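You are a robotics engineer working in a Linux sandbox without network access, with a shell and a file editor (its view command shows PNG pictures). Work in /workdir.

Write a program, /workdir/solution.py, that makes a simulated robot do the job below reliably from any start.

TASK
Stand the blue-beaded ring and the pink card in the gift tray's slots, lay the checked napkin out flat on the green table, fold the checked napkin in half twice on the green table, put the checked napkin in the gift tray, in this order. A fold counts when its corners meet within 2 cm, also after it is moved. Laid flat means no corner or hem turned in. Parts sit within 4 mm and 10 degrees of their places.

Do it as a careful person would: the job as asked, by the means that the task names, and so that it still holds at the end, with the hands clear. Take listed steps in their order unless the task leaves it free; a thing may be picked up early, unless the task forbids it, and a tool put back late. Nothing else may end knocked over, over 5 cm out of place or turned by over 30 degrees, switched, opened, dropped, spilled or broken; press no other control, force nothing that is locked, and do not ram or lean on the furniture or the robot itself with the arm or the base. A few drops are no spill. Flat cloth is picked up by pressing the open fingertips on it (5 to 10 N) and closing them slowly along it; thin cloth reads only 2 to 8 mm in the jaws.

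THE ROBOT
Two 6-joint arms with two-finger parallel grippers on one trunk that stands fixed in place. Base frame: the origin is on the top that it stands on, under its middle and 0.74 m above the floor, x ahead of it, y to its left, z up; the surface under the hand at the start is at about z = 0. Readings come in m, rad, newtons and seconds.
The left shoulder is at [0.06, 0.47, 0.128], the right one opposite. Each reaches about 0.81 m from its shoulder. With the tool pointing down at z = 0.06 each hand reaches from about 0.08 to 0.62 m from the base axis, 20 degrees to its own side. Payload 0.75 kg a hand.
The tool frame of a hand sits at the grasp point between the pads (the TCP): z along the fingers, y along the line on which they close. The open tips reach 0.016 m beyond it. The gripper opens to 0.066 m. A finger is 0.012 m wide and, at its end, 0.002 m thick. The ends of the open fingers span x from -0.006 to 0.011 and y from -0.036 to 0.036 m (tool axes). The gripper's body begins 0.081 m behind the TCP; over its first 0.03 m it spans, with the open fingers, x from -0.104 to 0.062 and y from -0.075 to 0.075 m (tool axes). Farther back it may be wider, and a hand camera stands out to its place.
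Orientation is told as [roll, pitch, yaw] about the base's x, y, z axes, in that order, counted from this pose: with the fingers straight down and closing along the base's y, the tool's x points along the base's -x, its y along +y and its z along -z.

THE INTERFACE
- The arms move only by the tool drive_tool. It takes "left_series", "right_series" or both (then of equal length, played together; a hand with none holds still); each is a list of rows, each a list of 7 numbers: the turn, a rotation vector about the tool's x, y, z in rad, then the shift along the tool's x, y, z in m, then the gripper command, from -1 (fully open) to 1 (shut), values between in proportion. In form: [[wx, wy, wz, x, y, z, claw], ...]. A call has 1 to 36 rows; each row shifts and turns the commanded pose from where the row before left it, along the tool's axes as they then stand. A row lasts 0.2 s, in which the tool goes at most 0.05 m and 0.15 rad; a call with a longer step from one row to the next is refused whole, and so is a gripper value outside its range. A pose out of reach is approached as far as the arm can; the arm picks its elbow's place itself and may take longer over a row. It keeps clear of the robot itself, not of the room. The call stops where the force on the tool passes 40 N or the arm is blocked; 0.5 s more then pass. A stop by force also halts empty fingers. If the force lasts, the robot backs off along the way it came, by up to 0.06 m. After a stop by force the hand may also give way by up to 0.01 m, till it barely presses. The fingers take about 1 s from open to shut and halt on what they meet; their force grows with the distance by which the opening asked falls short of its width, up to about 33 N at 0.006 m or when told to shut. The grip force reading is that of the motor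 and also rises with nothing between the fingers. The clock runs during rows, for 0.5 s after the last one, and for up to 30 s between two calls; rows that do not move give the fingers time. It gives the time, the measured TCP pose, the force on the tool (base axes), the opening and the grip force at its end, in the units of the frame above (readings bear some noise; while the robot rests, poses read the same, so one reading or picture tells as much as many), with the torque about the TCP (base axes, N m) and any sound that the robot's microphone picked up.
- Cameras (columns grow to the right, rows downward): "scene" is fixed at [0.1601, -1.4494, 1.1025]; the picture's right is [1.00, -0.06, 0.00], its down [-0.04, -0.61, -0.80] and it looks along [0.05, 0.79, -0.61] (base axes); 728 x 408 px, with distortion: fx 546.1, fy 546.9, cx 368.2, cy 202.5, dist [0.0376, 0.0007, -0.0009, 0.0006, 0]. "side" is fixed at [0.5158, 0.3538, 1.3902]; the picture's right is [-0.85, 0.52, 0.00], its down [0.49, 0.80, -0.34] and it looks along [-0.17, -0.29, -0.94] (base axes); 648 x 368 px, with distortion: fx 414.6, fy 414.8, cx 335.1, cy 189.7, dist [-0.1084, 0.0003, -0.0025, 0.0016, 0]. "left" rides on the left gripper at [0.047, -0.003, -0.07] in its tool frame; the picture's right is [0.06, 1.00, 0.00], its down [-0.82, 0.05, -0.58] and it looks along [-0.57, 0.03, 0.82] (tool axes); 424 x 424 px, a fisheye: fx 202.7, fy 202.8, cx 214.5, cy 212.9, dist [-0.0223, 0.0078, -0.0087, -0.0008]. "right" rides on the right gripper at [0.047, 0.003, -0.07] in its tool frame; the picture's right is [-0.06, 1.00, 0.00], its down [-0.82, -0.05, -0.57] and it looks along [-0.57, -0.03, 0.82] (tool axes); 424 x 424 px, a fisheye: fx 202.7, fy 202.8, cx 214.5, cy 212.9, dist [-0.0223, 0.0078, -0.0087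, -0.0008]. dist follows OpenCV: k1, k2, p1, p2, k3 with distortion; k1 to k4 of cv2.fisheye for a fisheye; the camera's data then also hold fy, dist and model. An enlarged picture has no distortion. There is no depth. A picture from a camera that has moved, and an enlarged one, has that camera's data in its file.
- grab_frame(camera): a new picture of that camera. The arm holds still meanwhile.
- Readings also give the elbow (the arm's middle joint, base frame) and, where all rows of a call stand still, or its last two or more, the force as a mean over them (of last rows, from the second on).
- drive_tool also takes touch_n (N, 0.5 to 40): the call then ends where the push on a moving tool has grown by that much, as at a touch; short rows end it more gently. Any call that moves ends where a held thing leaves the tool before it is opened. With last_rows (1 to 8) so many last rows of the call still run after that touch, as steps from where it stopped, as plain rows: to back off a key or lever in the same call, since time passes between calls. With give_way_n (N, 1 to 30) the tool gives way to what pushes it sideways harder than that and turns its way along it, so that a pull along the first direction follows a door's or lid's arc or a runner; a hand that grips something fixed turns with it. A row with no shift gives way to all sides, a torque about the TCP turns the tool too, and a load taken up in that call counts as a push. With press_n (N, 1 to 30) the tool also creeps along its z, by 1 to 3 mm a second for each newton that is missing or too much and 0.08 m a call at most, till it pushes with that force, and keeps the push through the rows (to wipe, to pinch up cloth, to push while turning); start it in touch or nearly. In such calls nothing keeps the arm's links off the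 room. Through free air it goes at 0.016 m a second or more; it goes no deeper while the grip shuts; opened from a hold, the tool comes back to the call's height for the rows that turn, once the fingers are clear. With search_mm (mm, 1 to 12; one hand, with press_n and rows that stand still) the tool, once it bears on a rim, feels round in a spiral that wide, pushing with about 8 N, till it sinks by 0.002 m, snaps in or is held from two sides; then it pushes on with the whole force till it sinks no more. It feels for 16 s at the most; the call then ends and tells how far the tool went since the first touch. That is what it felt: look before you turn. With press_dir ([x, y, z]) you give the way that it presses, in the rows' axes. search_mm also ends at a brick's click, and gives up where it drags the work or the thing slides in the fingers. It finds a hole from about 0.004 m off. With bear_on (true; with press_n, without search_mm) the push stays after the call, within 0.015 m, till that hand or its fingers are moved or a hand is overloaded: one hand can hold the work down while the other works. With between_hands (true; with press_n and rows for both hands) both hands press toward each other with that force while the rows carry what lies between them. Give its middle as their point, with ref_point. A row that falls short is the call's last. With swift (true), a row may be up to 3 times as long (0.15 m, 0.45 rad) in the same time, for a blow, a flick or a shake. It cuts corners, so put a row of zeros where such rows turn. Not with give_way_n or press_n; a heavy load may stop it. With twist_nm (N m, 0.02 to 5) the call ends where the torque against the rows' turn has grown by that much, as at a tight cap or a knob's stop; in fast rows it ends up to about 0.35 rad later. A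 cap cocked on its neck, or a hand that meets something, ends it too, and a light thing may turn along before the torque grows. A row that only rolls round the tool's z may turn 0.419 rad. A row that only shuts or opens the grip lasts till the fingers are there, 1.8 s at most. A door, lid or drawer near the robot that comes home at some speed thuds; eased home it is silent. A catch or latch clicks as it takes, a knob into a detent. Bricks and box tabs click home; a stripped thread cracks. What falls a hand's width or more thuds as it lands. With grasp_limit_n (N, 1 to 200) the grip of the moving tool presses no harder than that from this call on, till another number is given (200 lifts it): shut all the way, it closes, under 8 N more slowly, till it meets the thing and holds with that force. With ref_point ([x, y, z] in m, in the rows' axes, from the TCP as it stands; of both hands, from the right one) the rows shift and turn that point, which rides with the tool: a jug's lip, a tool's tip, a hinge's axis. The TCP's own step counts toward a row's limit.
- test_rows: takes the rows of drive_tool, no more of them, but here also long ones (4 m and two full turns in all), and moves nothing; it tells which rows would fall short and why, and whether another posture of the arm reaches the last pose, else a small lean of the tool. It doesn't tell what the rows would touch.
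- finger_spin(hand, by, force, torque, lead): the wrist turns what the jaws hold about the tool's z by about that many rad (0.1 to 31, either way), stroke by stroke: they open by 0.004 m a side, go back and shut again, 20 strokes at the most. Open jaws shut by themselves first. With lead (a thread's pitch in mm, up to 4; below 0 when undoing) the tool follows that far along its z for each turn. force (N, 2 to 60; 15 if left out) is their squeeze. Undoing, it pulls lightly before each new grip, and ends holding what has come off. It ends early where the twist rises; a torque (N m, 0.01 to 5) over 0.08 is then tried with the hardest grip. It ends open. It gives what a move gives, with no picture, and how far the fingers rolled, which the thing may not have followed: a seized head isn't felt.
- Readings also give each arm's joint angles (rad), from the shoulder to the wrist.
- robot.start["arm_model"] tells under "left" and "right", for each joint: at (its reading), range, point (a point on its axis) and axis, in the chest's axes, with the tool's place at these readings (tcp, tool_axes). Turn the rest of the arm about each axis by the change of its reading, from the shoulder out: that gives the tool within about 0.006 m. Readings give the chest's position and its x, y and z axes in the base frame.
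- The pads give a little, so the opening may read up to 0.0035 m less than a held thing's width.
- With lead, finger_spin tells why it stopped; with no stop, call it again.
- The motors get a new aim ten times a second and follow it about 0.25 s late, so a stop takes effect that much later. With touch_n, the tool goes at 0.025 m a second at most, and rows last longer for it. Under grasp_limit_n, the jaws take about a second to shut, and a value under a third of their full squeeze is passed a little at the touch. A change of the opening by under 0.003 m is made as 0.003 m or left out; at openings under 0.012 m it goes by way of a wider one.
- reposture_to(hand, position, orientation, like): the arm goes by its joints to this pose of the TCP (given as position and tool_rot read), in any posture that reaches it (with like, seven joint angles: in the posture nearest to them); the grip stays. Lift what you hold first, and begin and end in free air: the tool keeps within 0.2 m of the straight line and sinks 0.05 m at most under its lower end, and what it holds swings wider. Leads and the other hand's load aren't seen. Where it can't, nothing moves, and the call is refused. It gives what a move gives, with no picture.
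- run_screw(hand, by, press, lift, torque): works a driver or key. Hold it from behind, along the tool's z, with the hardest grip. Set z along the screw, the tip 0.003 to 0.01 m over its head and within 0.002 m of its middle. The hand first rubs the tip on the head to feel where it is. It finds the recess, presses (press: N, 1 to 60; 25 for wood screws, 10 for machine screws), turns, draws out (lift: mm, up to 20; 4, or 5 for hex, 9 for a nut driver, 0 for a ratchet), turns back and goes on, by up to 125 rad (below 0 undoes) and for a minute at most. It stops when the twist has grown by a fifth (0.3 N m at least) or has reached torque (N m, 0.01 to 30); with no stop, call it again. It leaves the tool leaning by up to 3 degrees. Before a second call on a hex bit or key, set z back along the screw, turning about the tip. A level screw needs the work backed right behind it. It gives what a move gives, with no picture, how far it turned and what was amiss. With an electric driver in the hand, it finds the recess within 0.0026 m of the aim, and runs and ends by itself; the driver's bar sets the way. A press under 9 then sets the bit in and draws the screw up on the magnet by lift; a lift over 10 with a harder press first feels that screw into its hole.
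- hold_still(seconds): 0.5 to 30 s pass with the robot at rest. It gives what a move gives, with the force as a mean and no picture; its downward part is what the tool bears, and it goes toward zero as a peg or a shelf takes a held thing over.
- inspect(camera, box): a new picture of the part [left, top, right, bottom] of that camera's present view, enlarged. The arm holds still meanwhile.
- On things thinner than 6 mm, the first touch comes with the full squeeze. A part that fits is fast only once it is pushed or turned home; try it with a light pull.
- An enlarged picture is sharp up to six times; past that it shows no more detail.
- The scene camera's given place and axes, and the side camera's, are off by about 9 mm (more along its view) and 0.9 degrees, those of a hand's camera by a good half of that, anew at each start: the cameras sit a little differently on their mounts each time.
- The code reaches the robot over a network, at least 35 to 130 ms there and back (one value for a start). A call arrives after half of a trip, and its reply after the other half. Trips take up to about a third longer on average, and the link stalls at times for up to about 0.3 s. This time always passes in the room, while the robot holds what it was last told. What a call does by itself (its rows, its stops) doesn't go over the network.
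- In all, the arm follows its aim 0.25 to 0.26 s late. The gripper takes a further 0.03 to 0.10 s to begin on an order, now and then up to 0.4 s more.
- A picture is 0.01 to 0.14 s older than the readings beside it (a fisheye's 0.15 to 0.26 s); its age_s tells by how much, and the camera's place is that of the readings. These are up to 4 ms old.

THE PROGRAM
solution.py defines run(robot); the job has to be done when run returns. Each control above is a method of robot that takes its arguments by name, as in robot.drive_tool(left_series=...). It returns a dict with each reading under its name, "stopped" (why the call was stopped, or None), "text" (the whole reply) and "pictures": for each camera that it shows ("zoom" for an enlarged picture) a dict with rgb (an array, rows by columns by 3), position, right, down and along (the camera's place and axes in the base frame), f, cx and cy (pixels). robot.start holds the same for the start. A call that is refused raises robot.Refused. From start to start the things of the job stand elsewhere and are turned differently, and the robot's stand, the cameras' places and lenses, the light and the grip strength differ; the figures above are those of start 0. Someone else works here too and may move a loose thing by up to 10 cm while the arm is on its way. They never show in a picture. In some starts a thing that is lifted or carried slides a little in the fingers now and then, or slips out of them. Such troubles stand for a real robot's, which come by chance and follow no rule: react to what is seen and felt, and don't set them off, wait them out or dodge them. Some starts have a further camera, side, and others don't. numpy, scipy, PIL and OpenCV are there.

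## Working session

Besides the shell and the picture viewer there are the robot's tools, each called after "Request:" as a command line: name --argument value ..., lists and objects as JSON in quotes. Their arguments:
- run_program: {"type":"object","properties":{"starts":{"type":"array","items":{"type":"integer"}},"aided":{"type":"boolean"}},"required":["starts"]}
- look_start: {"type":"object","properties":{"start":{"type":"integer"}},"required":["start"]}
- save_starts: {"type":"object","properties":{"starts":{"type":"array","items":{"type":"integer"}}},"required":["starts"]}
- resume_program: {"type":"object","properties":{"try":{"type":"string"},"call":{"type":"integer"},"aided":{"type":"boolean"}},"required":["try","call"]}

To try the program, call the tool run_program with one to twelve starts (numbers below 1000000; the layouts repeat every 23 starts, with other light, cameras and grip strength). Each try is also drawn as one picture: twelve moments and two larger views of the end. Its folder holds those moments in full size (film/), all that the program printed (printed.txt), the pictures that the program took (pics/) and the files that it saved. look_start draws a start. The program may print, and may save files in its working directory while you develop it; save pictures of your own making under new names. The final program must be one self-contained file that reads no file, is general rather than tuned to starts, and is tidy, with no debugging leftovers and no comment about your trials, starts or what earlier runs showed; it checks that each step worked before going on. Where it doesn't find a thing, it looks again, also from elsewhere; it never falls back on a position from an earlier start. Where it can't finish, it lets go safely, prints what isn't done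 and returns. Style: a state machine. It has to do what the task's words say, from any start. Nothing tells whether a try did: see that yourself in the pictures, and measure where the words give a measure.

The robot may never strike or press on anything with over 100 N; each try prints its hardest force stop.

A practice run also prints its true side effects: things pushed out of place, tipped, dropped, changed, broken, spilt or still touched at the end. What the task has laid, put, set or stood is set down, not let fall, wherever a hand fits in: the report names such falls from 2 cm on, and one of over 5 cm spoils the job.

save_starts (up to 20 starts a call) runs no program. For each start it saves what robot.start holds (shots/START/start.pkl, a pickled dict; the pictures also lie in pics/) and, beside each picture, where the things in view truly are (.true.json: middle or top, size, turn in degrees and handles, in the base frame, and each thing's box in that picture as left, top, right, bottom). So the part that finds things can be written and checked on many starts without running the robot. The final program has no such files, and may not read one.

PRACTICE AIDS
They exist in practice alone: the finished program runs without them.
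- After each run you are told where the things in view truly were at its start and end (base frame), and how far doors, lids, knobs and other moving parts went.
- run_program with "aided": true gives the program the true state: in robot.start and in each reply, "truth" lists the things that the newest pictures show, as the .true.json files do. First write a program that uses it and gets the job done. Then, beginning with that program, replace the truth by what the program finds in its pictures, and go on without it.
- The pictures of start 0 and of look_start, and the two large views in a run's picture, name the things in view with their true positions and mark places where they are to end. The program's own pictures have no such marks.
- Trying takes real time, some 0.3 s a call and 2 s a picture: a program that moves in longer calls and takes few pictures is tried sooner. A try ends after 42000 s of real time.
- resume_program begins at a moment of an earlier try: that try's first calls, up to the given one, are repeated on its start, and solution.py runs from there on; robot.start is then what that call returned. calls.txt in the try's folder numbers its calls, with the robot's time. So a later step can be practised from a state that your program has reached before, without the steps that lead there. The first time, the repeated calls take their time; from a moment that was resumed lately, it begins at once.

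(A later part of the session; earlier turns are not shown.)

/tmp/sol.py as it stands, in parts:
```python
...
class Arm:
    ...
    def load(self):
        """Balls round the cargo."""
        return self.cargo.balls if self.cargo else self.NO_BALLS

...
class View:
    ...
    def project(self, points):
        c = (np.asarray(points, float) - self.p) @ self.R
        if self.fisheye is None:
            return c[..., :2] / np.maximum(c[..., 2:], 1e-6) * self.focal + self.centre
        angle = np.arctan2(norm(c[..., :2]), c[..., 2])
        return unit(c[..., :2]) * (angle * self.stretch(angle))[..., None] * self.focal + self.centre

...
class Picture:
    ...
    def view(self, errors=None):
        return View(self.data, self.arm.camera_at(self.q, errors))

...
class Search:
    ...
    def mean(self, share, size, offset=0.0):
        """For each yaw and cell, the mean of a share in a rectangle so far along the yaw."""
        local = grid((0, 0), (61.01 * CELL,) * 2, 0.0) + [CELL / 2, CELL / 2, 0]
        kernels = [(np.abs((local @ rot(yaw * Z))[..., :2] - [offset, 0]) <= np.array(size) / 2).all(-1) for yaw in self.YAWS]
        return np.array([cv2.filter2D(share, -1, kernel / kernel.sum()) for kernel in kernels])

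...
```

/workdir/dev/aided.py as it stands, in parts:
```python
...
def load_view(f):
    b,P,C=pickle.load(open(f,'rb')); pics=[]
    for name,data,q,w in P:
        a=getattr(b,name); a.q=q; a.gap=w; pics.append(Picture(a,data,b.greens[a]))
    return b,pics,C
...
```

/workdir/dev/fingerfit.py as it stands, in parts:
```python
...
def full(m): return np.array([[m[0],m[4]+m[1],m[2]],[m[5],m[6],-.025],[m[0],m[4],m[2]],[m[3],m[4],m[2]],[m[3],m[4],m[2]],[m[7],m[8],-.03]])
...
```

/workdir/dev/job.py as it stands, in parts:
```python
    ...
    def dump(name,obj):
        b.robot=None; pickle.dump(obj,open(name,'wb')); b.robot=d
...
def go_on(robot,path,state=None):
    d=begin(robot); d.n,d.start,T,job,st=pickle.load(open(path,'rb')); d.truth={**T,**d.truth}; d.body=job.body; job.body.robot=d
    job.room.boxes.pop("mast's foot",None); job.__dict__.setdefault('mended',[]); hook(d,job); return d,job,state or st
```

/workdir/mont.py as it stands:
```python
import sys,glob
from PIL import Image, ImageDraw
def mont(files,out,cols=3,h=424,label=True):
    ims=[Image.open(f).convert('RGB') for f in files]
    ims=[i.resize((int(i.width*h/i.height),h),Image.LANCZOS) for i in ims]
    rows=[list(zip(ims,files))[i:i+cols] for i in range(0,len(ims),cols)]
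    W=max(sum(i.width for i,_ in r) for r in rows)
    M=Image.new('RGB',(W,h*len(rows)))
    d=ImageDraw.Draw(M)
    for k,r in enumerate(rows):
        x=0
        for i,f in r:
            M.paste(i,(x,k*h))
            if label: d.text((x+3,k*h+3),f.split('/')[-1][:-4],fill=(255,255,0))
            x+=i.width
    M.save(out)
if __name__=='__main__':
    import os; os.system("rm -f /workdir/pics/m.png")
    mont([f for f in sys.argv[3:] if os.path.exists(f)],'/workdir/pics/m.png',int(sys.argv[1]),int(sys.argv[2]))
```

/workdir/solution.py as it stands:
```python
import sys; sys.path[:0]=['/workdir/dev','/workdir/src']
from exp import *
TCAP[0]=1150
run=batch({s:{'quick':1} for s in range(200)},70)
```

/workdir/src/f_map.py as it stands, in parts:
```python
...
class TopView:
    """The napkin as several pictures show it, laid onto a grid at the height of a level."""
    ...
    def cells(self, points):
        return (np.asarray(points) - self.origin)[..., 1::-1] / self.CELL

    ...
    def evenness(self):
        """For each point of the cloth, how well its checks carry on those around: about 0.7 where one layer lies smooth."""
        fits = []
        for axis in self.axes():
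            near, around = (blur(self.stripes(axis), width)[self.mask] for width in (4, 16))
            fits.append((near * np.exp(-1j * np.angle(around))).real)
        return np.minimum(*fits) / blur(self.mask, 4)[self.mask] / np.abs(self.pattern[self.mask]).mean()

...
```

```bash
cd /workdir; for d in runs/10[2-8]*; do grep -hE "variant|page|clasped|turned|NAP.*(worst|pairs)|flap" $d/out.txt | awk -v d=${d#runs/} '/page 0/{f=1} f{print d": "$0} /worst/{f=0}' | cut -c1-230; done | tail -90
```

```text
103_start79:   page 0.1 1 0.1 0.0273
103_start79:   page 0.1 1 0.1 0.0273
103_start79:   page 0.1 1 0.1 0.0273
103_start79:   page 0.1 1 0.1 0.0273
103_start79:  164 cloth clasped [ -62 -165   38] 0.0021 | [ -92 -221   24] [ -94 -228   24] [ 234 -187    1] [ 239 -180    1]
103_start83:   page 0.1 1 0.1 0.0212
103_start83:   page 0.1 1 0.1 0.0212
103_start83:   page 0.1 1 0.1 0.0212
103_start83:   page 0.1 1 0.1 0.0212
103_start83:  214 cloth clasped [ -63 -160   37] 0.0019 | [ 234 -181   10] [ -92 -231    1] [ -93 -227    4] [ 202 -162    2]
103_start95:   page 0.1 1 0.1 0.0239
103_start95:   page 0.1 1 0.1 0.0239
103_start95:   page 0.1 1 0.1 0.0239
103_start95:   page 0.1 1 0.1 0.0239
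103_start95:  160 cloth clasped [ -54 -161   37] 0.0020 | [ -95 -220    3] [ -68 -213   11] [ 245 -186    3] [ 235 -184    1]
104_start95:   page 0.1 1 0.1 0.0196
105_start95:   page 0.1 1 0.1 0.0194
106_start95:   page 0.1 1 0.1 0.0195
107_start95:   page 0.1 1 0.1 0.0235
108_start86:   page 0.1 1 0.1 0.0238
108_start86:  309 cloth clasped [ -57 -168   36] 0.0019 | [ -83 -231   12] [ 237 -177    1] [ 241 -176    1] [ -91 -218    3]
108_start86:  311 cloth turned [ 202 -109   14] 0.0019 | [ 238 -161    2] [ 239 -179    1] [ 242 -176    1] [ 234 -171   14]
108_start86:  316 NAP area 0.0300 dev 2 sides [175 170 175 172] folds (2, 2) | open 0.26 top 33 worst 18 [ 234 -173   12] [ 238 -161    2] [ 239 -179    1] [ 241 -176    1] cuts [4 5 4 4]
108_start87:   page 0.1 1 0.1 0.0186
108_start87:  394 cloth clasped [ -55 -188   38] 0.0020 | [ 247 -194    1] [ -84 -238    5] [ -84 -259   18] [ 241 -200   11]
108_start87:  396 cloth turned [ 201 -131   15] 0.0020 | [ 248 -194    1] [ 232 -193   19] [ 248 -186    3] [ 246 -201    3]
108_start87:  401 NAP area 0.0301 dev 2 sides [176 175 170 172] folds (2, None) | open 0.26 top 17 worst 24 [ 231 -201   16] [ 249 -196    2] [ 248 -194    1] [ 246 -201    1] cuts [4 9 5 2]
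108_start88:   page 0.1 1 0.1 0.024
108_start88:  375 cloth clasped [ -62 -162   37] 0.0020 | [ 235 -172    7] [ -96 -214    7] [ -92 -236   16] [ 237 -189   10]
108_start88:  377 cloth turned [ 201 -124   12] 0.0020 | [ 236 -172    7] [ 234 -183    8] [ 242 -194    9] [ 239 -189    6]
108_start88:  382 NAP area 0.0304 dev 4 sides [176 174 174 173] folds (2, None) | open 0.26 top 24 worst 24 [ 231 -187    3] [ 236 -173    1] [ 241 -196    1] [ 239 -189    1] cuts [5 6 4 2]
108_start88:   page 0.1 1 0.1 0.0236
108_start88:  610 cloth clasped [ -63 -168   36] 0.0020 | [ -89 -224   32] [ 240 -180    1] [ 239 -185    3] [ -88 -236   25]
108_start88:  612 cloth turned [ 199 -116   13] 0.0020 | [ 230 -166   23] [ 240 -180    1] [ 238 -184    2] [ 235 -176   21]
108_start88:  617 NAP area 0.0309 dev 4 sides [175 174 181 172] folds (2, 2) | open 0.26 top 15 worst 16 [ 240 -179    8] [ 230 -172    6] [ 240 -180    1] [ 238 -185    1] cuts [4 4 8 4]
108_start89:   page 0.1 1 0.1 0.0218
108_start89:  367 cloth clasped [ -64 -169   37] 0.0020 | [ -89 -230    3] [ -70 -232    7] [ 237 -181    1] [ 237 -189    1]
108_start89:  369 cloth turned [ 202 -115   15] 0.0022 | [ 248 -178   15] [ 226 -183   18] [ 238 -182    1] [ 239 -189    1]
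108_start89:  374 NAP area 0.0309 dev 4 sides [179 179 177 170] folds (2, 2) | open 0.26 top 28 worst 20 [ 229 -181   16] [ 248 -178   12] [ 238 -182    1] [ 238 -189    1] cuts [ 6 10 10  2]
```

```bash
cd /workdir; cat > /tmp/v1.py <<'E'
import sys; sys.path[:0]=['/workdir/dev','/workdir/src']
from aided import *
ims=[]
for s,n in ((86,302),(88,368),(88,603),(87,387),(89,360)):
    b,pics,C=load_view(f'/workdir/runs/108_start{s}/v/{n}_top.pkl'); row=[]
    for p in pics:
        u=p.view().project(np.array([-0.02,-0.09,0.0])); im=p.data['rgb']
        row.append(cv2.resize(cv2.getRectSubPix(im,(130,130),tuple(map(float,u))),None,fx=2.8,fy=2.8,interpolation=cv2.INTER_CUBIC))
    while len(row)<2: row.append(0*row[0])
    ims.append(np.vstack(row))
cv2.imwrite('/workdir/pics/m.png',np.hstack(ims)[...,::-1])
E
python /tmp/v1.py; for d in runs/0[6-9]* runs/10*; do [ -f $d/out.txt ] && grep -hE "NAP.*worst|== stow|== place" $d/out.txt | grep -B1 -A1 "== stow" | grep NAP | sed "s|.*top|${d#runs/} top|" | cut -c1-150; done
```

```text
076_start6 top 18 worst 11 [216  42   3] [220  40   2] [218  36   2] [223  34   1] cuts [ 6  3  3 10]
076_start6 top 23 worst 12 [ 220 -249    9] [ 222 -244    8] [ 221 -238    7] [ 225 -239    6] cuts [7 2 4 1]
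087_start61 top 25 worst 18 [384  53   6] [374  47   5] [383  56   3] [391  44   2] cuts [ 4  4  2 11]
088_start61 top 18 worst 16 [384  99   9] [392 110   6] [388  99   6] [390 112   3] cuts [2 4 3 4]
088_start61 top 25 worst 27 [ 391 -231   14] [ 389 -226   11] [ 393 -253   10] [ 394 -251    8] cuts [3 9 1 6]
089_start61 top 19 worst 16 [387 109  19] [385 113   9] [388 112   6] [386 112   3] cuts [3 3 4 7]
089_start61 top 18 worst 15 [390 121  18] [388 125   8] [390 124   6] [389 124   3] cuts [4 3 4 6]
089_start61 top 21 worst 6 [ 393 -246   14] [ 393 -242   13] [ 393 -245   11] [ 392 -242    9] cuts [6 7 3 3]
090_start72 top 22 worst 28 [397  81   9] [397 108   8] [391 107   7] [385 105   1] cuts [5 4 3 4]
090_start72 top 31 worst 21 [ 391 -229   12] [ 395 -247   12] [ 386 -230   10] [ 381 -232    6] cuts [ 4 15  1  5]
090_start73 top 17 worst 11 [394  53   6] [394  59   6] [387  54   1] [385  57   1] cuts [12  2  2  3]
090_start73 top 25 worst 13 [ 400 -285   12] [ 401 -292   11] [ 393 -286    7] [ 392 -284    6] cuts [8 7 4 4]
090_start74 top 42 worst 30 [389  92  20] [389 116   4] [380 114   1] [390 111   1] cuts [5 7 5 4]
090_start74 top 27 worst 31 [ 402 -263   18] [ 400 -236    9] [ 387 -239    6] [ 394 -237    6] cuts [3 2 4 7]
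099_start95 top 27 worst 7 [391  86   6] [395  87   6] [397  88   3] [395  88   1] cuts [4 6 5 4]
099_start95 top 39 worst 18 [ 381 -238   13] [ 372 -252    9] [ 382 -237    8] [ 381 -239    6] cuts [4 5 3 2]
108_start86 top 33 worst 8 [384 106   6] [382 111   2] [389 109   1] [387 112   1] cuts [5 5 4 5]
108_start86 top 27 worst 18 [ 374 -254   12] [ 371 -244    9] [ 380 -239    6] [ 379 -238    6] cuts [14  4  3  2]
```

View /workdir/pics/m.png

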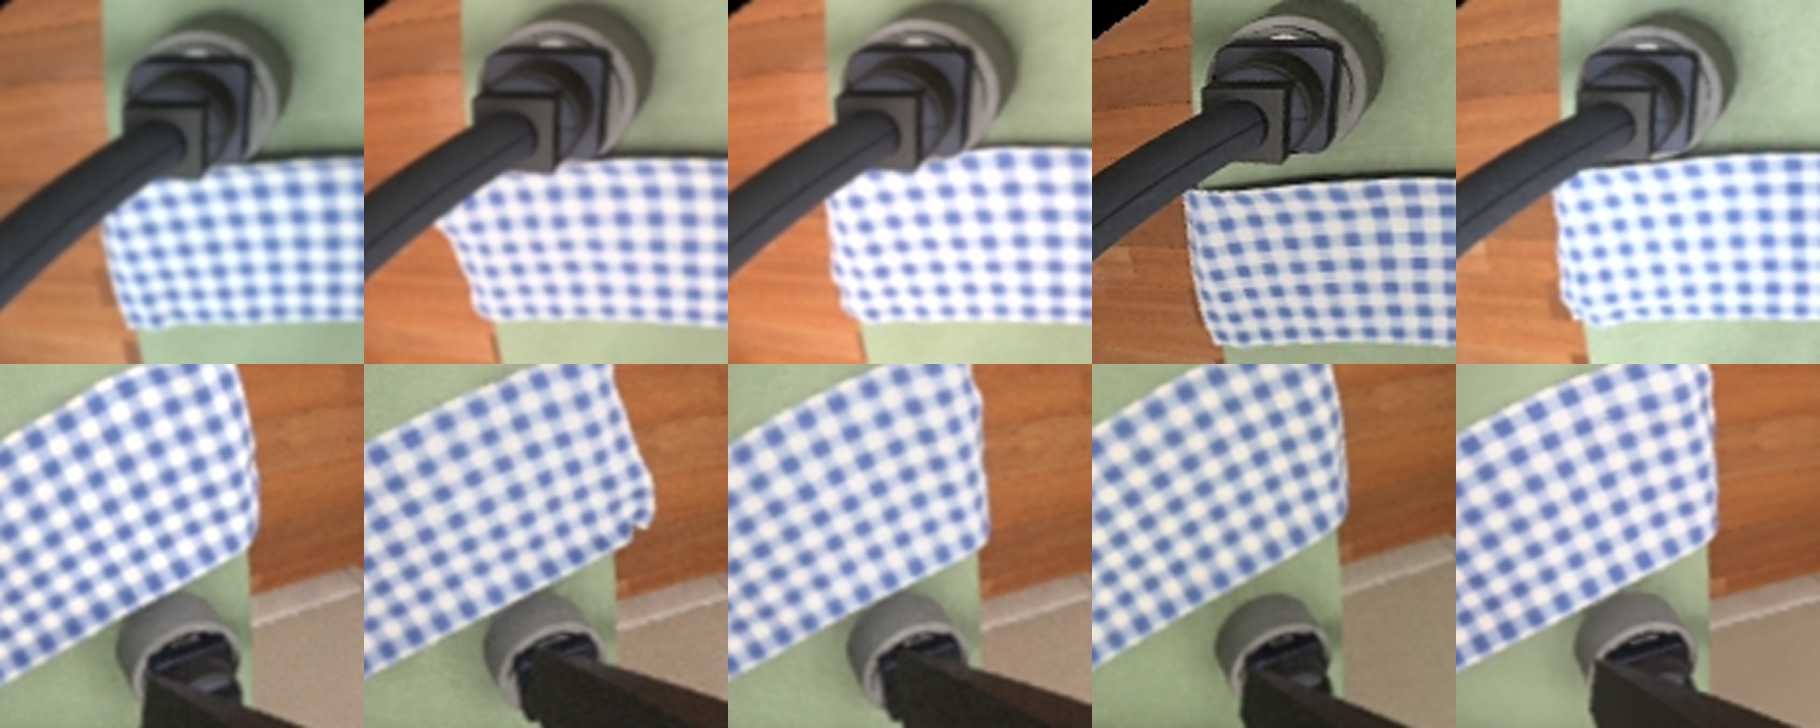

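```bash
cd /workdir; cat > /tmp/v1.py <<'E'
import sys; sys.path[:0]=['/workdir/dev','/workdir/src']
from aided import *
ims=[]
for s,n in ((86,316),(86,328),(88,382),(88,617),(87,401),(89,374)):
    b,pics,C=load_view(f'/workdir/runs/108_start{s}/v/{n}_top.pkl'); row=[]; tv=TopView(pics,b.room,0.007)
    for p in pics:
        u=p.view().project(tv.middle); im=p.data['rgb']
        row.append(cv2.resize(cv2.getRectSubPix(im,(130,130),tuple(map(float,u))),None,fx=2.4,fy=2.4,interpolation=cv2.INTER_CUBIC))
    while len(row)<2: row.append(0*row[0])
    ims.append(np.vstack(row))
cv2.imwrite('/workdir/pics/m0.png',np.hstack(ims)[...,::-1])
E
python /tmp/v1.py; ls runs/108_start86 runs/108_start86/film* | head -60; python mont.py 5 370 $(ls runs/108_start8[6-9]/*/*turned*.png)
```

```text
runs/108_start86/film.png

runs/108_start86:
c000.pkl
c026.pkl
c042.pkl
c068.pkl
c083.pkl
c111.pkl
c113.pkl
c128.pkl
c149.pkl
c159.pkl
c176.pkl
c193.pkl
c210.pkl
c227.pkl
c246.pkl
c266.pkl
c282.pkl
c292.pkl
c299.pkl
c316.pkl
c328.pkl
c354.pkl
calls.txt
film
film.png
out.txt
pics
printed.txt
solution.py
v

runs/108_start86/film:
00_0s.png
01_26s.png
02_67s.png
03_92s.png
04_125s.png
05_164s.png
06_215s.png
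07_273s.png
08_344s.png
09_434s.png
10_574s.png
11_712s.png
```

View /workdir/pics/m0.png

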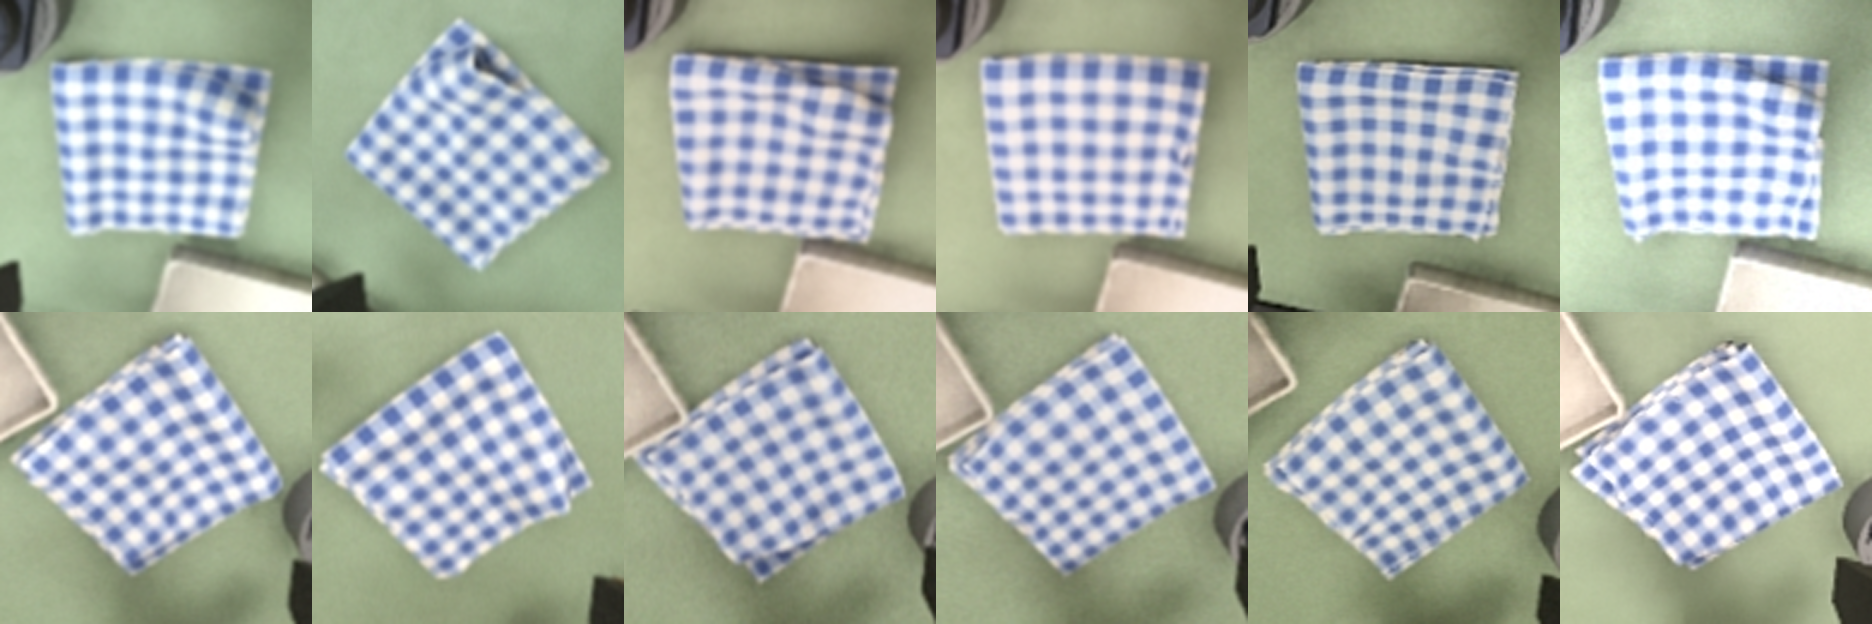

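View /workdir/pics/m.png

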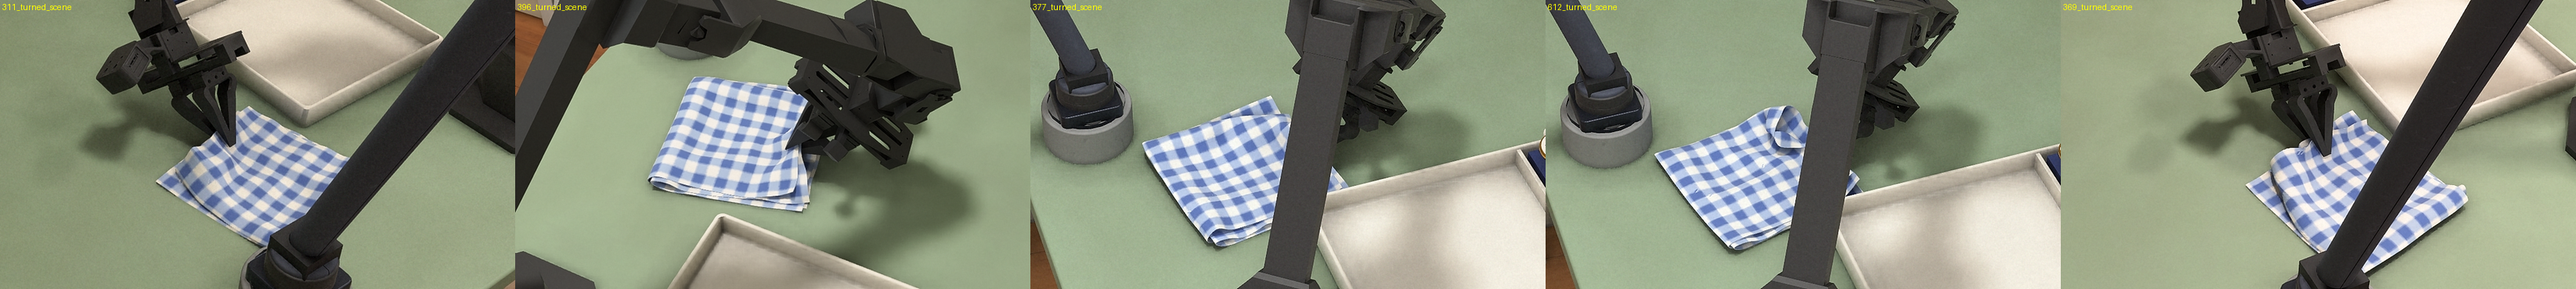

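```bash
cd /workdir; cat dev/page.py | head -90; for r in 104 105 106 107; do echo "--- $r"; cat runs/${r}_start95/solution.py | cut -c1-260 | head -30; cut -c1-200 runs/${r}_start95/out.txt | tail -22; done
```

```text
"""dev: second fold from a resumed moment"""
from lays import *
from lab import runno, mm, fake_tops
P4=[(0.045,0.038,1.05),(0.082,0.072,0.6),(0.128,0.118,0.2),(0.18,0.139,-0.15),(0.257,0.113,-0.45),(0.29,0.055,-0.6),(0.304,0.022,-0.7),(0.309,0.014,-0.75)]
def plough(body,start,end,lean,width=0.04):
    right=body.right; way=unit(end-start)
    with right.supposing(width):
        picks=body.ranked(right,[Pose(at_height(start,0.009),rot(-lean*np.cross(Z,way))@attitude(bearing(way)+t)) for t in(0,np.pi)])
        for pick in picks:
            try: body.plan({right:[Pose(at_height(end,0.009),pick.pose.R)]},{right:pick.q},skip=['arms']); break
            except NoWay: continue
        else: raise NoWay('plough')
    body.travel({right:right.solve(hovering(right,pick.pose,0.06),pick.q)},widths={right:width}); press(body,{right:pick.pose},3); z=right.pose.p[2]
    right.push=np.zeros(3); body.settle({right:shifted(pick.pose,(z-0.009+V.get('hover',0.002))*Z)},0.001,2); print('  stroke from',mm(right.pose.p),'touch %.4f'%z)
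    for t in(0.55,1.0):
        body.move({right:Pose(at_height(start+t*(end-start),right.aim.p[2]),pick.pose.R)},step=0.012,free=False); snap(body,'stroke',(start+end)/2)
    withdraw(body,[right])
def snap(body,tag,p):
    if type(body.robot._r).__name__!='Fake': keep(body.robot,tag,body.zoom(body.left,at_height(p,0.01),0.13)); print('  ',body.robot.n,tag,mm(body.right.pose.p),ntr(body.robot)[1])
def page(body,corners):
    right=body.right; postures,entry,arc=plan_turn(body,corners,globals()[V['way']]); mid=(corners[1]+corners[2])/2*0.8+(corners[0]+corners[3])/2*0.2
    arc=[Pose(p.p,rot(-V.get('yaw',0)*k*Z)@p.R) for p,k in zip(arc,(0,0.4,1,1,1,0.7,0.3,0))]
    body.travel(postures,widths={right:OPEN}); way,left=unit(corners[[1,3]]-corners[0])
    body.move({right:entry[0]},step=0.025,rest=1); body.move({right:entry[1]},step=0.008,rest=1,free=False)
    body.follow({right:entry[2:]},step=0.008,rest=1,free=False); work_jaws(body,{right:jaw_toward(right,Z)},0.0)
    body.follow({right:arc[:6]},step=0.015,rest=1,free=False); snap(body,'mid',mid)
    body.follow({right:arc[6:]},step=0.015,rest=1,free=False); snap(body,'landed',mid); print('   hand',mm([(right.pose.p-corners[1])@u for u in(way,left)]))
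    work_jaws(body,{right:jaw_toward(right,Z)},0.02); body.move({right:backed(right.aim,0.06)},step=0.012); snap(body,'free',mid)
    if 'lean' in V: plough(body,corners[1]-0.135*way+0.05*left,corners[2]-0.005*way-0.005*left,V['lean']); snap(body,'done',mid)
    i_job.STATES['inspect_napkin']=State(0,None)
def page_test(path,variants,first):
    def go(robot):
        V.update(variants[runno()-first]); d,job,st=go_on(robot,path); print(V); g_cloth.CLASP_PLACE=V['place']; i_job.fold_second=page; Job.finish=lambda s:None
        if type(robot).__name__=='Fake':
            robot.body=job.body; sys.stdout=sys.__stdout__; fake_tops(job); i_job.half_at_edge=lambda top,m,w: rectangle(m,bearing(w),(0.34,0.17),0.0); i_job.TopView=lambda *a:None
        i_job.overhang=lambda r,c:(None,OVERHANG); job.visits['second_fold']=19; job.run('second_fold')
    return guarded(go)
--- 104
import sys; sys.path[:0]=['/workdir/dev','/workdir/src']
from page import *
run=page_test('/workdir/runs/099_start95/c120.pkl',[
{'way':'P0','place':0.074,'lean':0.0},
{'way':'P0','place':0.074,'lean':0.7},
{'way':'P4','place':0.074},
{'way':'P2','place':0.092},
],104)
{'way': 'P0', 'place': 0.074, 'lean': 0.0}
120 t243 == second_fold
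 123 NAP area 0.0546 dev 11 sides [186 335 162 296] folds edge | open 0.49 top 16 pairs 3 4 [ -95 -252   -1] [ -93 -249   -2] [ 242 -181    3] [ 241 -179    1] cuts [5 4 6 1]
  page 0.1 1 0.1 0.0196
   130 mid [ 163 -129   49] open 0.28 top 69 pairs 3 12 [ 178 -187   68] [ 187 -191   62] [ 242 -181    3] [ 241 -179    1]
   132 landed [ 210 -119   13] open 0.26 top 27 worst 22 [ 238 -174   22] [ 239 -180   19] [ 243 -181    3] [ 242 -179    1]
   hand [-28  71]
   135 free [ 242 -118   62] open 0.27 top 15 worst 6 [ 239 -180    6] [ 242 -182    6] [ 243 -181    3] [ 242 -179    1]
  stroke from [ 111 -162   10] touch 0.0079
   143 stroke [167 -86  10] open 0.27 top 14 worst 6 [ 238 -180    6] [ 242 -182    6] [ 243 -181    3] [ 242 -179    1]
   145 stroke [212 -24   9] open 0.27 top 14 worst 6 [ 238 -180    6] [ 242 -182    6] [ 243 -181    3] [ 242 -179    1]
   147 done [213 -22  92] open 0.27 top 14 worst 6 [ 238 -180    6] [ 242 -182    6] [ 243 -181    3] [ 242 -179    1]
--- 105
import sys; sys.path[:0]=['/workdir/dev','/workdir/src']
from page import *
run=page_test('/workdir/runs/099_start95/c120.pkl',[
{'way':'P0','place':0.074,'lean':0.0},
{'way':'P0','place':0.074,'lean':0.7},
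{'way':'P4','place':0.074},
{'way':'P2','place':0.092},
],104)
{'way': 'P0', 'place': 0.074, 'lean': 0.7}
120 t243 == second_fold
 123 NAP area 0.0548 dev 11 sides [187 336 162 296] folds edge | open 0.49 top 16 pairs 3 4 [ -95 -252   -1] [ -93 -249   -2] [ 242 -181    3] [ 241 -179    1] cuts [5 4 6 1]
  page 0.1 1 0.1 0.0194
   130 mid [ 162 -130   49] open 0.28 top 72 pairs 3 29 [ 180 -184   72] [ 242 -181    3] [ 197 -180   49] [ 241 -179    1]
   132 landed [ 208 -119   12] open 0.26 top 49 worst 21 [ 239 -173   21] [ 239 -178   17] [ 244 -180    3] [ 242 -178    1]
   hand [-31  71]
   135 free [ 241 -119   62] open 0.27 top 15 worst 7 [ 238 -178    6] [ 241 -181    6] [ 244 -180    3] [ 243 -178    1]
  stroke from [ 109 -162   13] touch 0.0107
   143 stroke [168 -88  13] open 0.27 top 15 worst 7 [ 238 -179    6] [ 241 -181    6] [ 244 -180    3] [ 243 -178    1]
   145 stroke [213 -25  12] open 0.27 top 15 worst 7 [ 238 -179    6] [ 241 -181    6] [ 244 -180    3] [ 243 -178    1]
   147 done [215 -25  94] open 0.27 top 15 worst 7 [ 238 -179    6] [ 241 -181    6] [ 244 -180    3] [ 243 -178    1]
--- 106
import sys; sys.path[:0]=['/workdir/dev','/workdir/src']
from page import *
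run=page_test('/workdir/runs/099_start95/c120.pkl',[
{'way':'P0','place':0.074,'lean':0.0},
{'way':'P0','place':0.074,'lean':0.7},
{'way':'P4','place':0.074},
{'way':'P2','place':0.092},
],104)
{'way': 'P4', 'place': 0.074}
120 t243 == second_fold
 123 NAP area 0.0548 dev 10 sides [187 336 163 295] folds edge | open 0.49 top 16 pairs 3 4 [ -95 -252   -1] [ -93 -249   -2] [ 242 -181    3] [ 241 -179    1] cuts [5 5 6 0]
  page 0.1 1 0.1 0.0195
   130 mid [ 190 -123   54] open 0.26 top 70 pairs 3 26 [ 242 -181    3] [ 241 -179    1] [ 224 -172   59] [ 233 -162   37]
   132 landed [ 208 -119   13] open 0.26 top 27 worst 25 [ 238 -173   25] [ 242 -175   12] [ 242 -180    3] [ 241 -179    1]
   hand [-30  71]
   135 free [ 242 -118   62] open 0.26 top 12 worst 6 [ 239 -180    6] [ 245 -180    6] [ 242 -181    2] [ 241 -179    1]
--- 107
import sys; sys.path[:0]=['/workdir/dev','/workdir/src']
from page import *
run=page_test('/workdir/runs/099_start95/c120.pkl',[
{'way':'P0','place':0.074,'lean':0.0},
{'way':'P0','place':0.074,'lean':0.7},
{'way':'P4','place':0.074},
{'way':'P2','place':0.092},
],104)
{'way': 'P2', 'place': 0.092}
120 t243 == second_fold
 123 NAP area 0.0549 dev 8 sides [187 335 163 295] folds edge | open 0.49 top 16 pairs 3 4 [ -95 -252   -1] [ -93 -249   -2] [ 242 -181    3] [ 241 -179    1] cuts [5 5 6 1]
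  page 0.1 1 0.1 0.0235
   130 mid [ 186 -104   54] open 0.26 top 83 pairs 2 18 [ 191 -181   83] [ 186 -184   66] [ 242 -180    3] [ 241 -179    1]
   132 landed [ 205 -100   12] open 0.26 top 48 worst 15 [ 245 -172   12] [ 243 -168   11] [ 242 -180    3] [ 241 -179    1]
   hand [-29  89]
   135 free [238 -99  62] open 0.26 top 12 worst 9 [ 246 -175    7] [ 240 -175    6] [ 242 -180    3] [ 241 -179    1]
```

```bash
cd /workdir; grep -n -A3 "^PAGE_WAY\|^P0\|^P2" bak/src_107/g_cloth.py | cut -c1-220 | head -20; grep -n "^CLASP_PLACE" bak/*/g_cloth.py; for d in runs/09[0-9]* runs/10[0-3]*; do [ -f $d/out.txt ] && awk -v d=${d#runs/} '/cloth turned/{f=1} f&&/NAP/{print d" "$1" "$0; f=0}' $d/out.txt | sed 's/ [0-9]* NAP.*| open/ /' | cut -c1-150; done
```

```text
16:PAGE_WAY = [(0.045, 0.038, 1.05), (0.082, 0.072, 0.7), (0.128, 0.115, 0.3), (0.172, 0.132, 0.0),
17-            (0.22, 0.09, -0.1), (0.262, 0.05, -0.3), (0.294, 0.025, -0.6), (0.309, 0.014, -0.75)]
18-# The last of a neat lay: how far the hands are ahead of their end, inside it and above it. Hanging corners
19-# are drawn outward as they touch down; a fold's layers are drawn straight.
bak/src_095/g_cloth.py:12:CLASP_PLACE, CLASP_DEPTH = 0.074, 0.024     # of the clasp for the second fold, from the open edge and from the hem
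bak/src_098/g_cloth.py:12:CLASP_PLACE, CLASP_DEPTH = 0.074, 0.024     # of the clasp for the second fold, from the open edge and from the hem
bak/src_102/g_cloth.py:12:CLASP_PLACE, CLASP_DEPTH = 0.074, 0.024     # of the clasp for the second fold, from the open edge and from the hem
bak/src_107/g_cloth.py:12:CLASP_PLACE, CLASP_DEPTH = 0.074, 0.024     # of the clasp for the second fold, from the open edge and from the hem
bak/src_108/g_cloth.py:12:CLASP_PLACE, CLASP_DEPTH = 0.08, 0.024     # of the clasp for the second fold, from the open edge and from the hem
090_start70 579   0.32 top 31 cuts [ 9 45  2  1]
090_start72 448   0.27 top 22 worst 28 [ 555 -123    9] [ 529 -128    9] [ 553 -118    7] [ 550 -112    1] cuts [5 5 4 7]
090_start73 315   0.26 top 18 worst 11 [ 552 -126    6] [ 557 -126    6] [ 552 -119    1] [ 554 -117    1] cuts [ 5  4  3 15]
090_start74 433   0.26 top 41 worst 32 [ 536 -118   22] [ 560 -110    2] [ 557 -105    1] [ 555 -115    1] cuts [7 6 7 1]
090_start75 437   0.26 top 27 worst 43 [ 527 -126   27] [550 -98   3] [ 556 -116    1] [ 557 -122    1] cuts [10  7  7  9]
092_start61 339   0.27 top 25 worst 24 [ 232 -187    4] [ 251 -172    2] [ 233 -184    2] [ 251 -176    1] cuts [ 4  5 12 28]
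093_start61 333   0.26 top 22 worst 23 [ 240 -171    9] [ 241 -186    6] [ 240 -163    5] [ 242 -184    3] cuts [4 3 4 4]
095_start84 164   0.27 top 20 worst 25 [ 228 -200   12] [ 233 -200    6] [ 241 -190    2] [ 244 -184    1] cuts [4 5 5 1]
099_start95 141   0.26 top 33 worst 7 [ 238 -177    6] [ 242 -179    6] [ 244 -180    3] [ 243 -178    1] cuts [3 6 4 4]
099_start98 224   0.26 top 36 cuts [5 6 4 1]
```

```bash
cd /workdir; ls runs/10[4-7]_start95/*/*{mid,landed,free}*.png runs/099_start9[58]/*/*turned* runs/095_start84/*/*turned* 2>/dev/null | tr '\n' ' '; python mont.py 6 310 $(for r in 104 105 106 107; do ls runs/${r}_start95/*/*{mid,landed,free}*.png | sort; done) runs/099_start95/v/141_top.png runs/099_start98/v/224_top.png runs/095_start84/v/164_top.png $(ls runs/099_start9[58]/*/*turned* runs/095_start84/*/*turned* | head -3)
```

```text
runs/095_start84/v/155_turned_scene.png runs/099_start95/v/134_turned_scene.png runs/099_start98/v/214_turned_scene.png runs/104_start95/v/130_mid_left.png runs/104_start95/v/132_landed_left.png runs/104_start95/v/135_free_left.png runs/105_start95/v/130_mid_left.png runs/105_start95/v/132_landed_left.png runs/105_start95/v/135_free_left.png runs/106_start95/v/130_mid_left.png runs/106_start95/v/132_landed_left.png runs/106_start95/v/135_free_left.png runs/107_start95/v/130_mid_left.png runs/107_start95/v/132_landed_left.png runs/107_start95/v/135_free_left.png 
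```

View /workdir/pics/m.png

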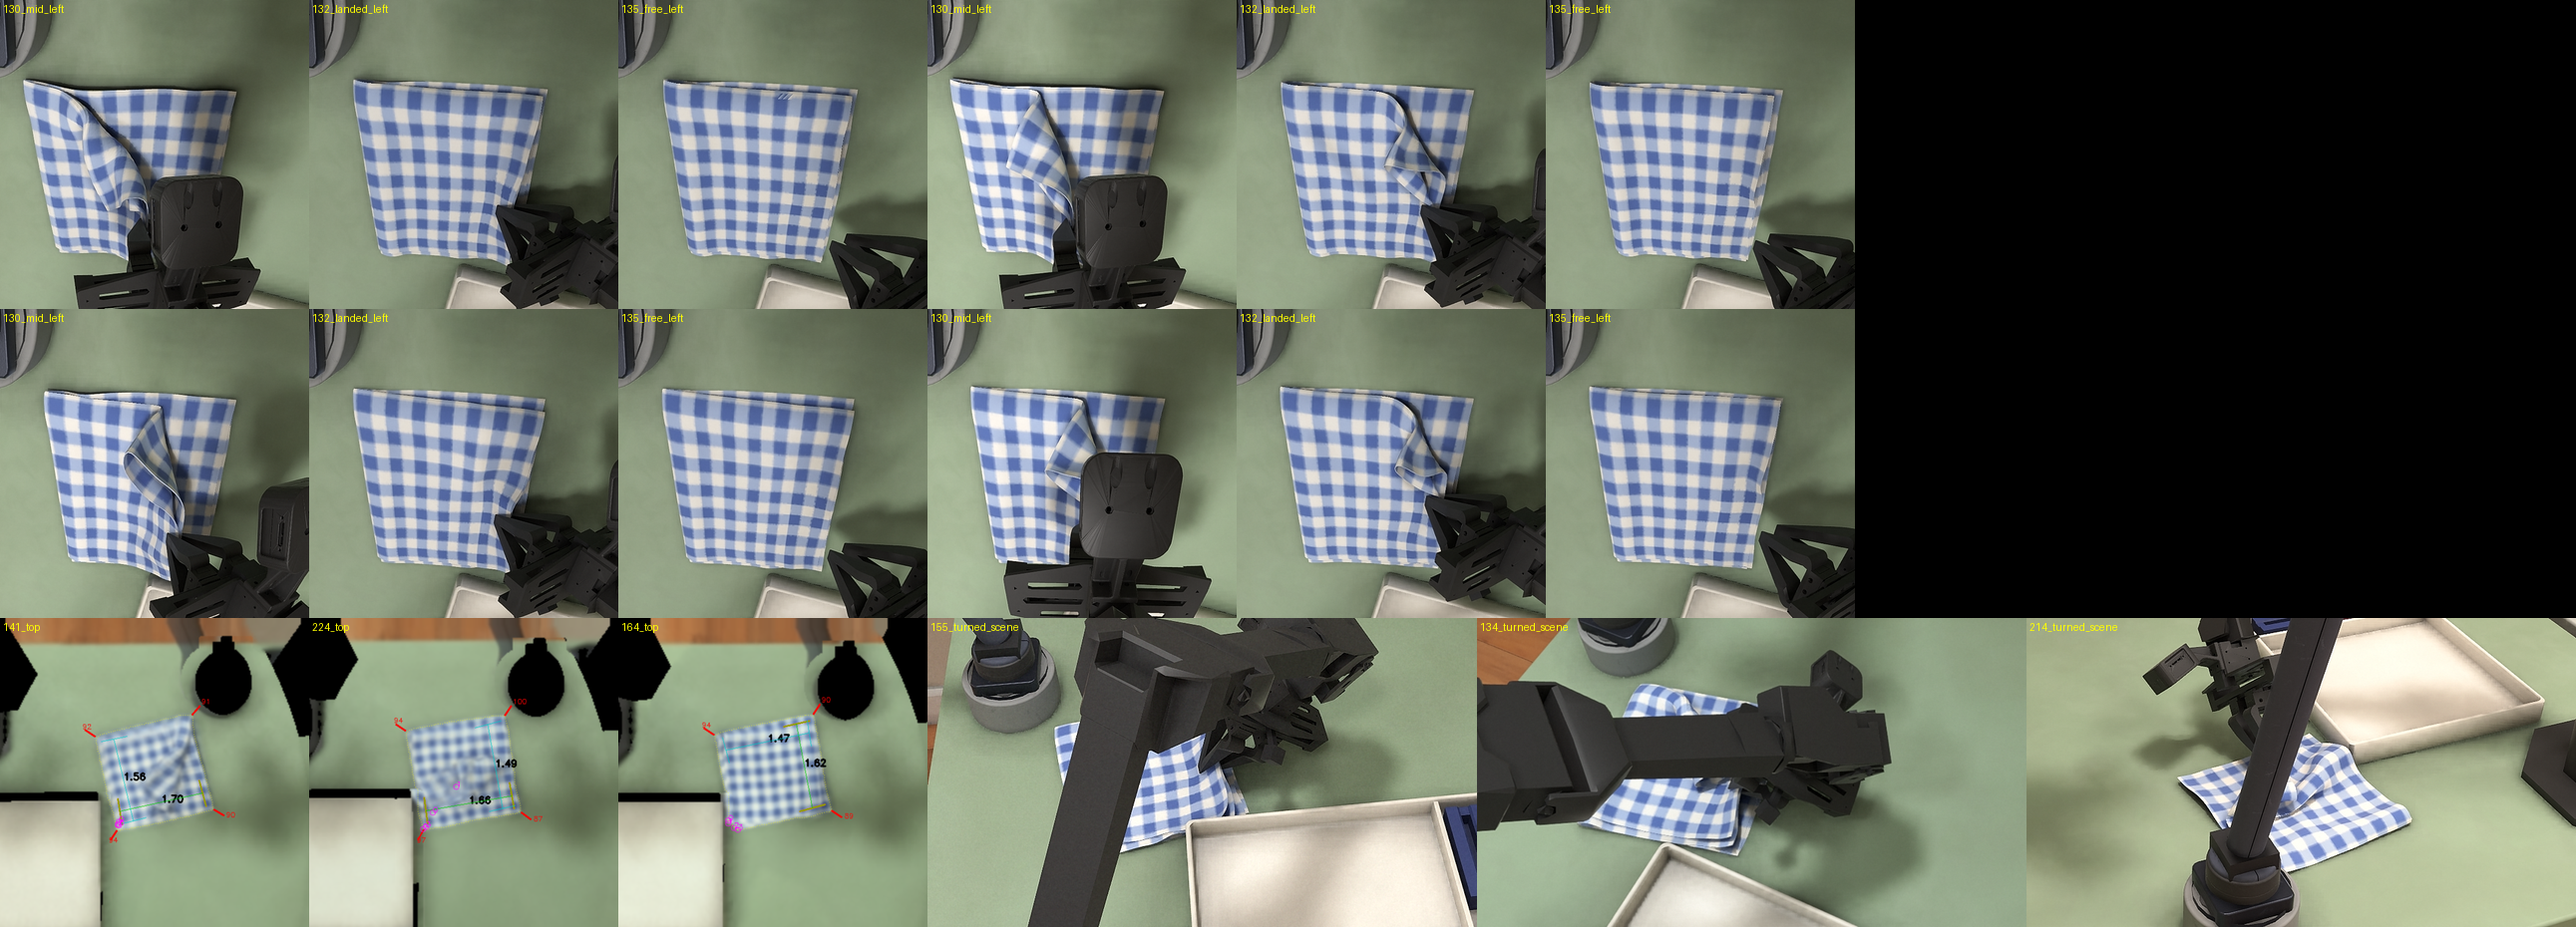

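```bash
cd /workdir; cat > /tmp/q1.py <<'E'
import sys,glob,re,os; sys.path[:0]=['/workdir/dev','/workdir/src']
from aided import *
S=[]
for d in sorted(glob.glob('/workdir/runs/0[789][0-9]_*')+glob.glob('/workdir/runs/10*')):
    if not os.path.exists(d+'/out.txt'): continue
    for l in open(d+'/out.txt'):
        m=re.match(r' (\d+) NAP area ([\d.]+) dev (\d+).*open ([\d.]+) top (\d+)( worst (\d+))?',l)
        if m and 0.026<float(m[2])<0.033 and int(m[3])<9 and os.path.exists(f'{d}/v/{int(m[1]):03d}_top.pkl'): S.append((d,int(m[1]),int(m[5]),m[7]))
out=[]
for d,n,z,w in S:
    b,pics,C=load_view(f'{d}/v/{n:03d}_top.pkl'); b.room.boxes.pop("mast's foot",None)
    if 'bed' not in b.room.boxes: continue
    top=TopView(pics,b.room,0.007,centre=C.mean(0),size=(0.5,0.5))
    out.append((d[14:].replace('_start','/')+'/%d'%n,z,w,C,top,b.room.boxes['bed'],len(pics)))
pickle.dump(out,open('/tmp/quarters.pkl','wb')); print(len(out))
E
time python /tmp/q1.py; cat > /tmp/q2.py <<'E'
import sys; sys.path[:0]=['/workdir/dev','/workdir/src']
from aided import *
Q=pickle.load(open('/tmp/quarters.pkl','rb')); ims=[]
for name,z,w,C,top,bed,n in Q:
    e=np.full(top.mask.shape,0.7); e[top.mask]=top.evenness(); e[top.depth<0.006]=0.7
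    a=np.clip(top.rgb*[140,160,125],0,255).astype(np.uint8)[...,::-1]; h=cv2.applyColorMap(np.clip((0.8-e)*255,0,255).astype(np.uint8),cv2.COLORMAP_JET)
    c=tuple(top.cells(top.middle)); im=np.vstack([cv2.resize(cv2.getRectSubPix(x,(112,112),c),None,fx=1.5,fy=1.5) for x in(a,h)])
    cv2.putText(im,name,(2,10),0,0.4,(0,0,0),1); cv2.putText(im,f'z{z} w{w} {np.mean(e[top.depth>0.006]<0.2):.3f}',(2,180),0,0.42,(255,255,255),1); ims.append(im)
while len(ims)%11: ims.append(0*ims[0])
cv2.imwrite('/workdir/pics/m.png',np.vstack([np.hstack(ims[i:i+11]) for i in range(0,len(ims),11)]))
E
python /tmp/q2.py
```

```text
66
real	0m35.387s
user	0m33.799s
sys	0m1.601s
```

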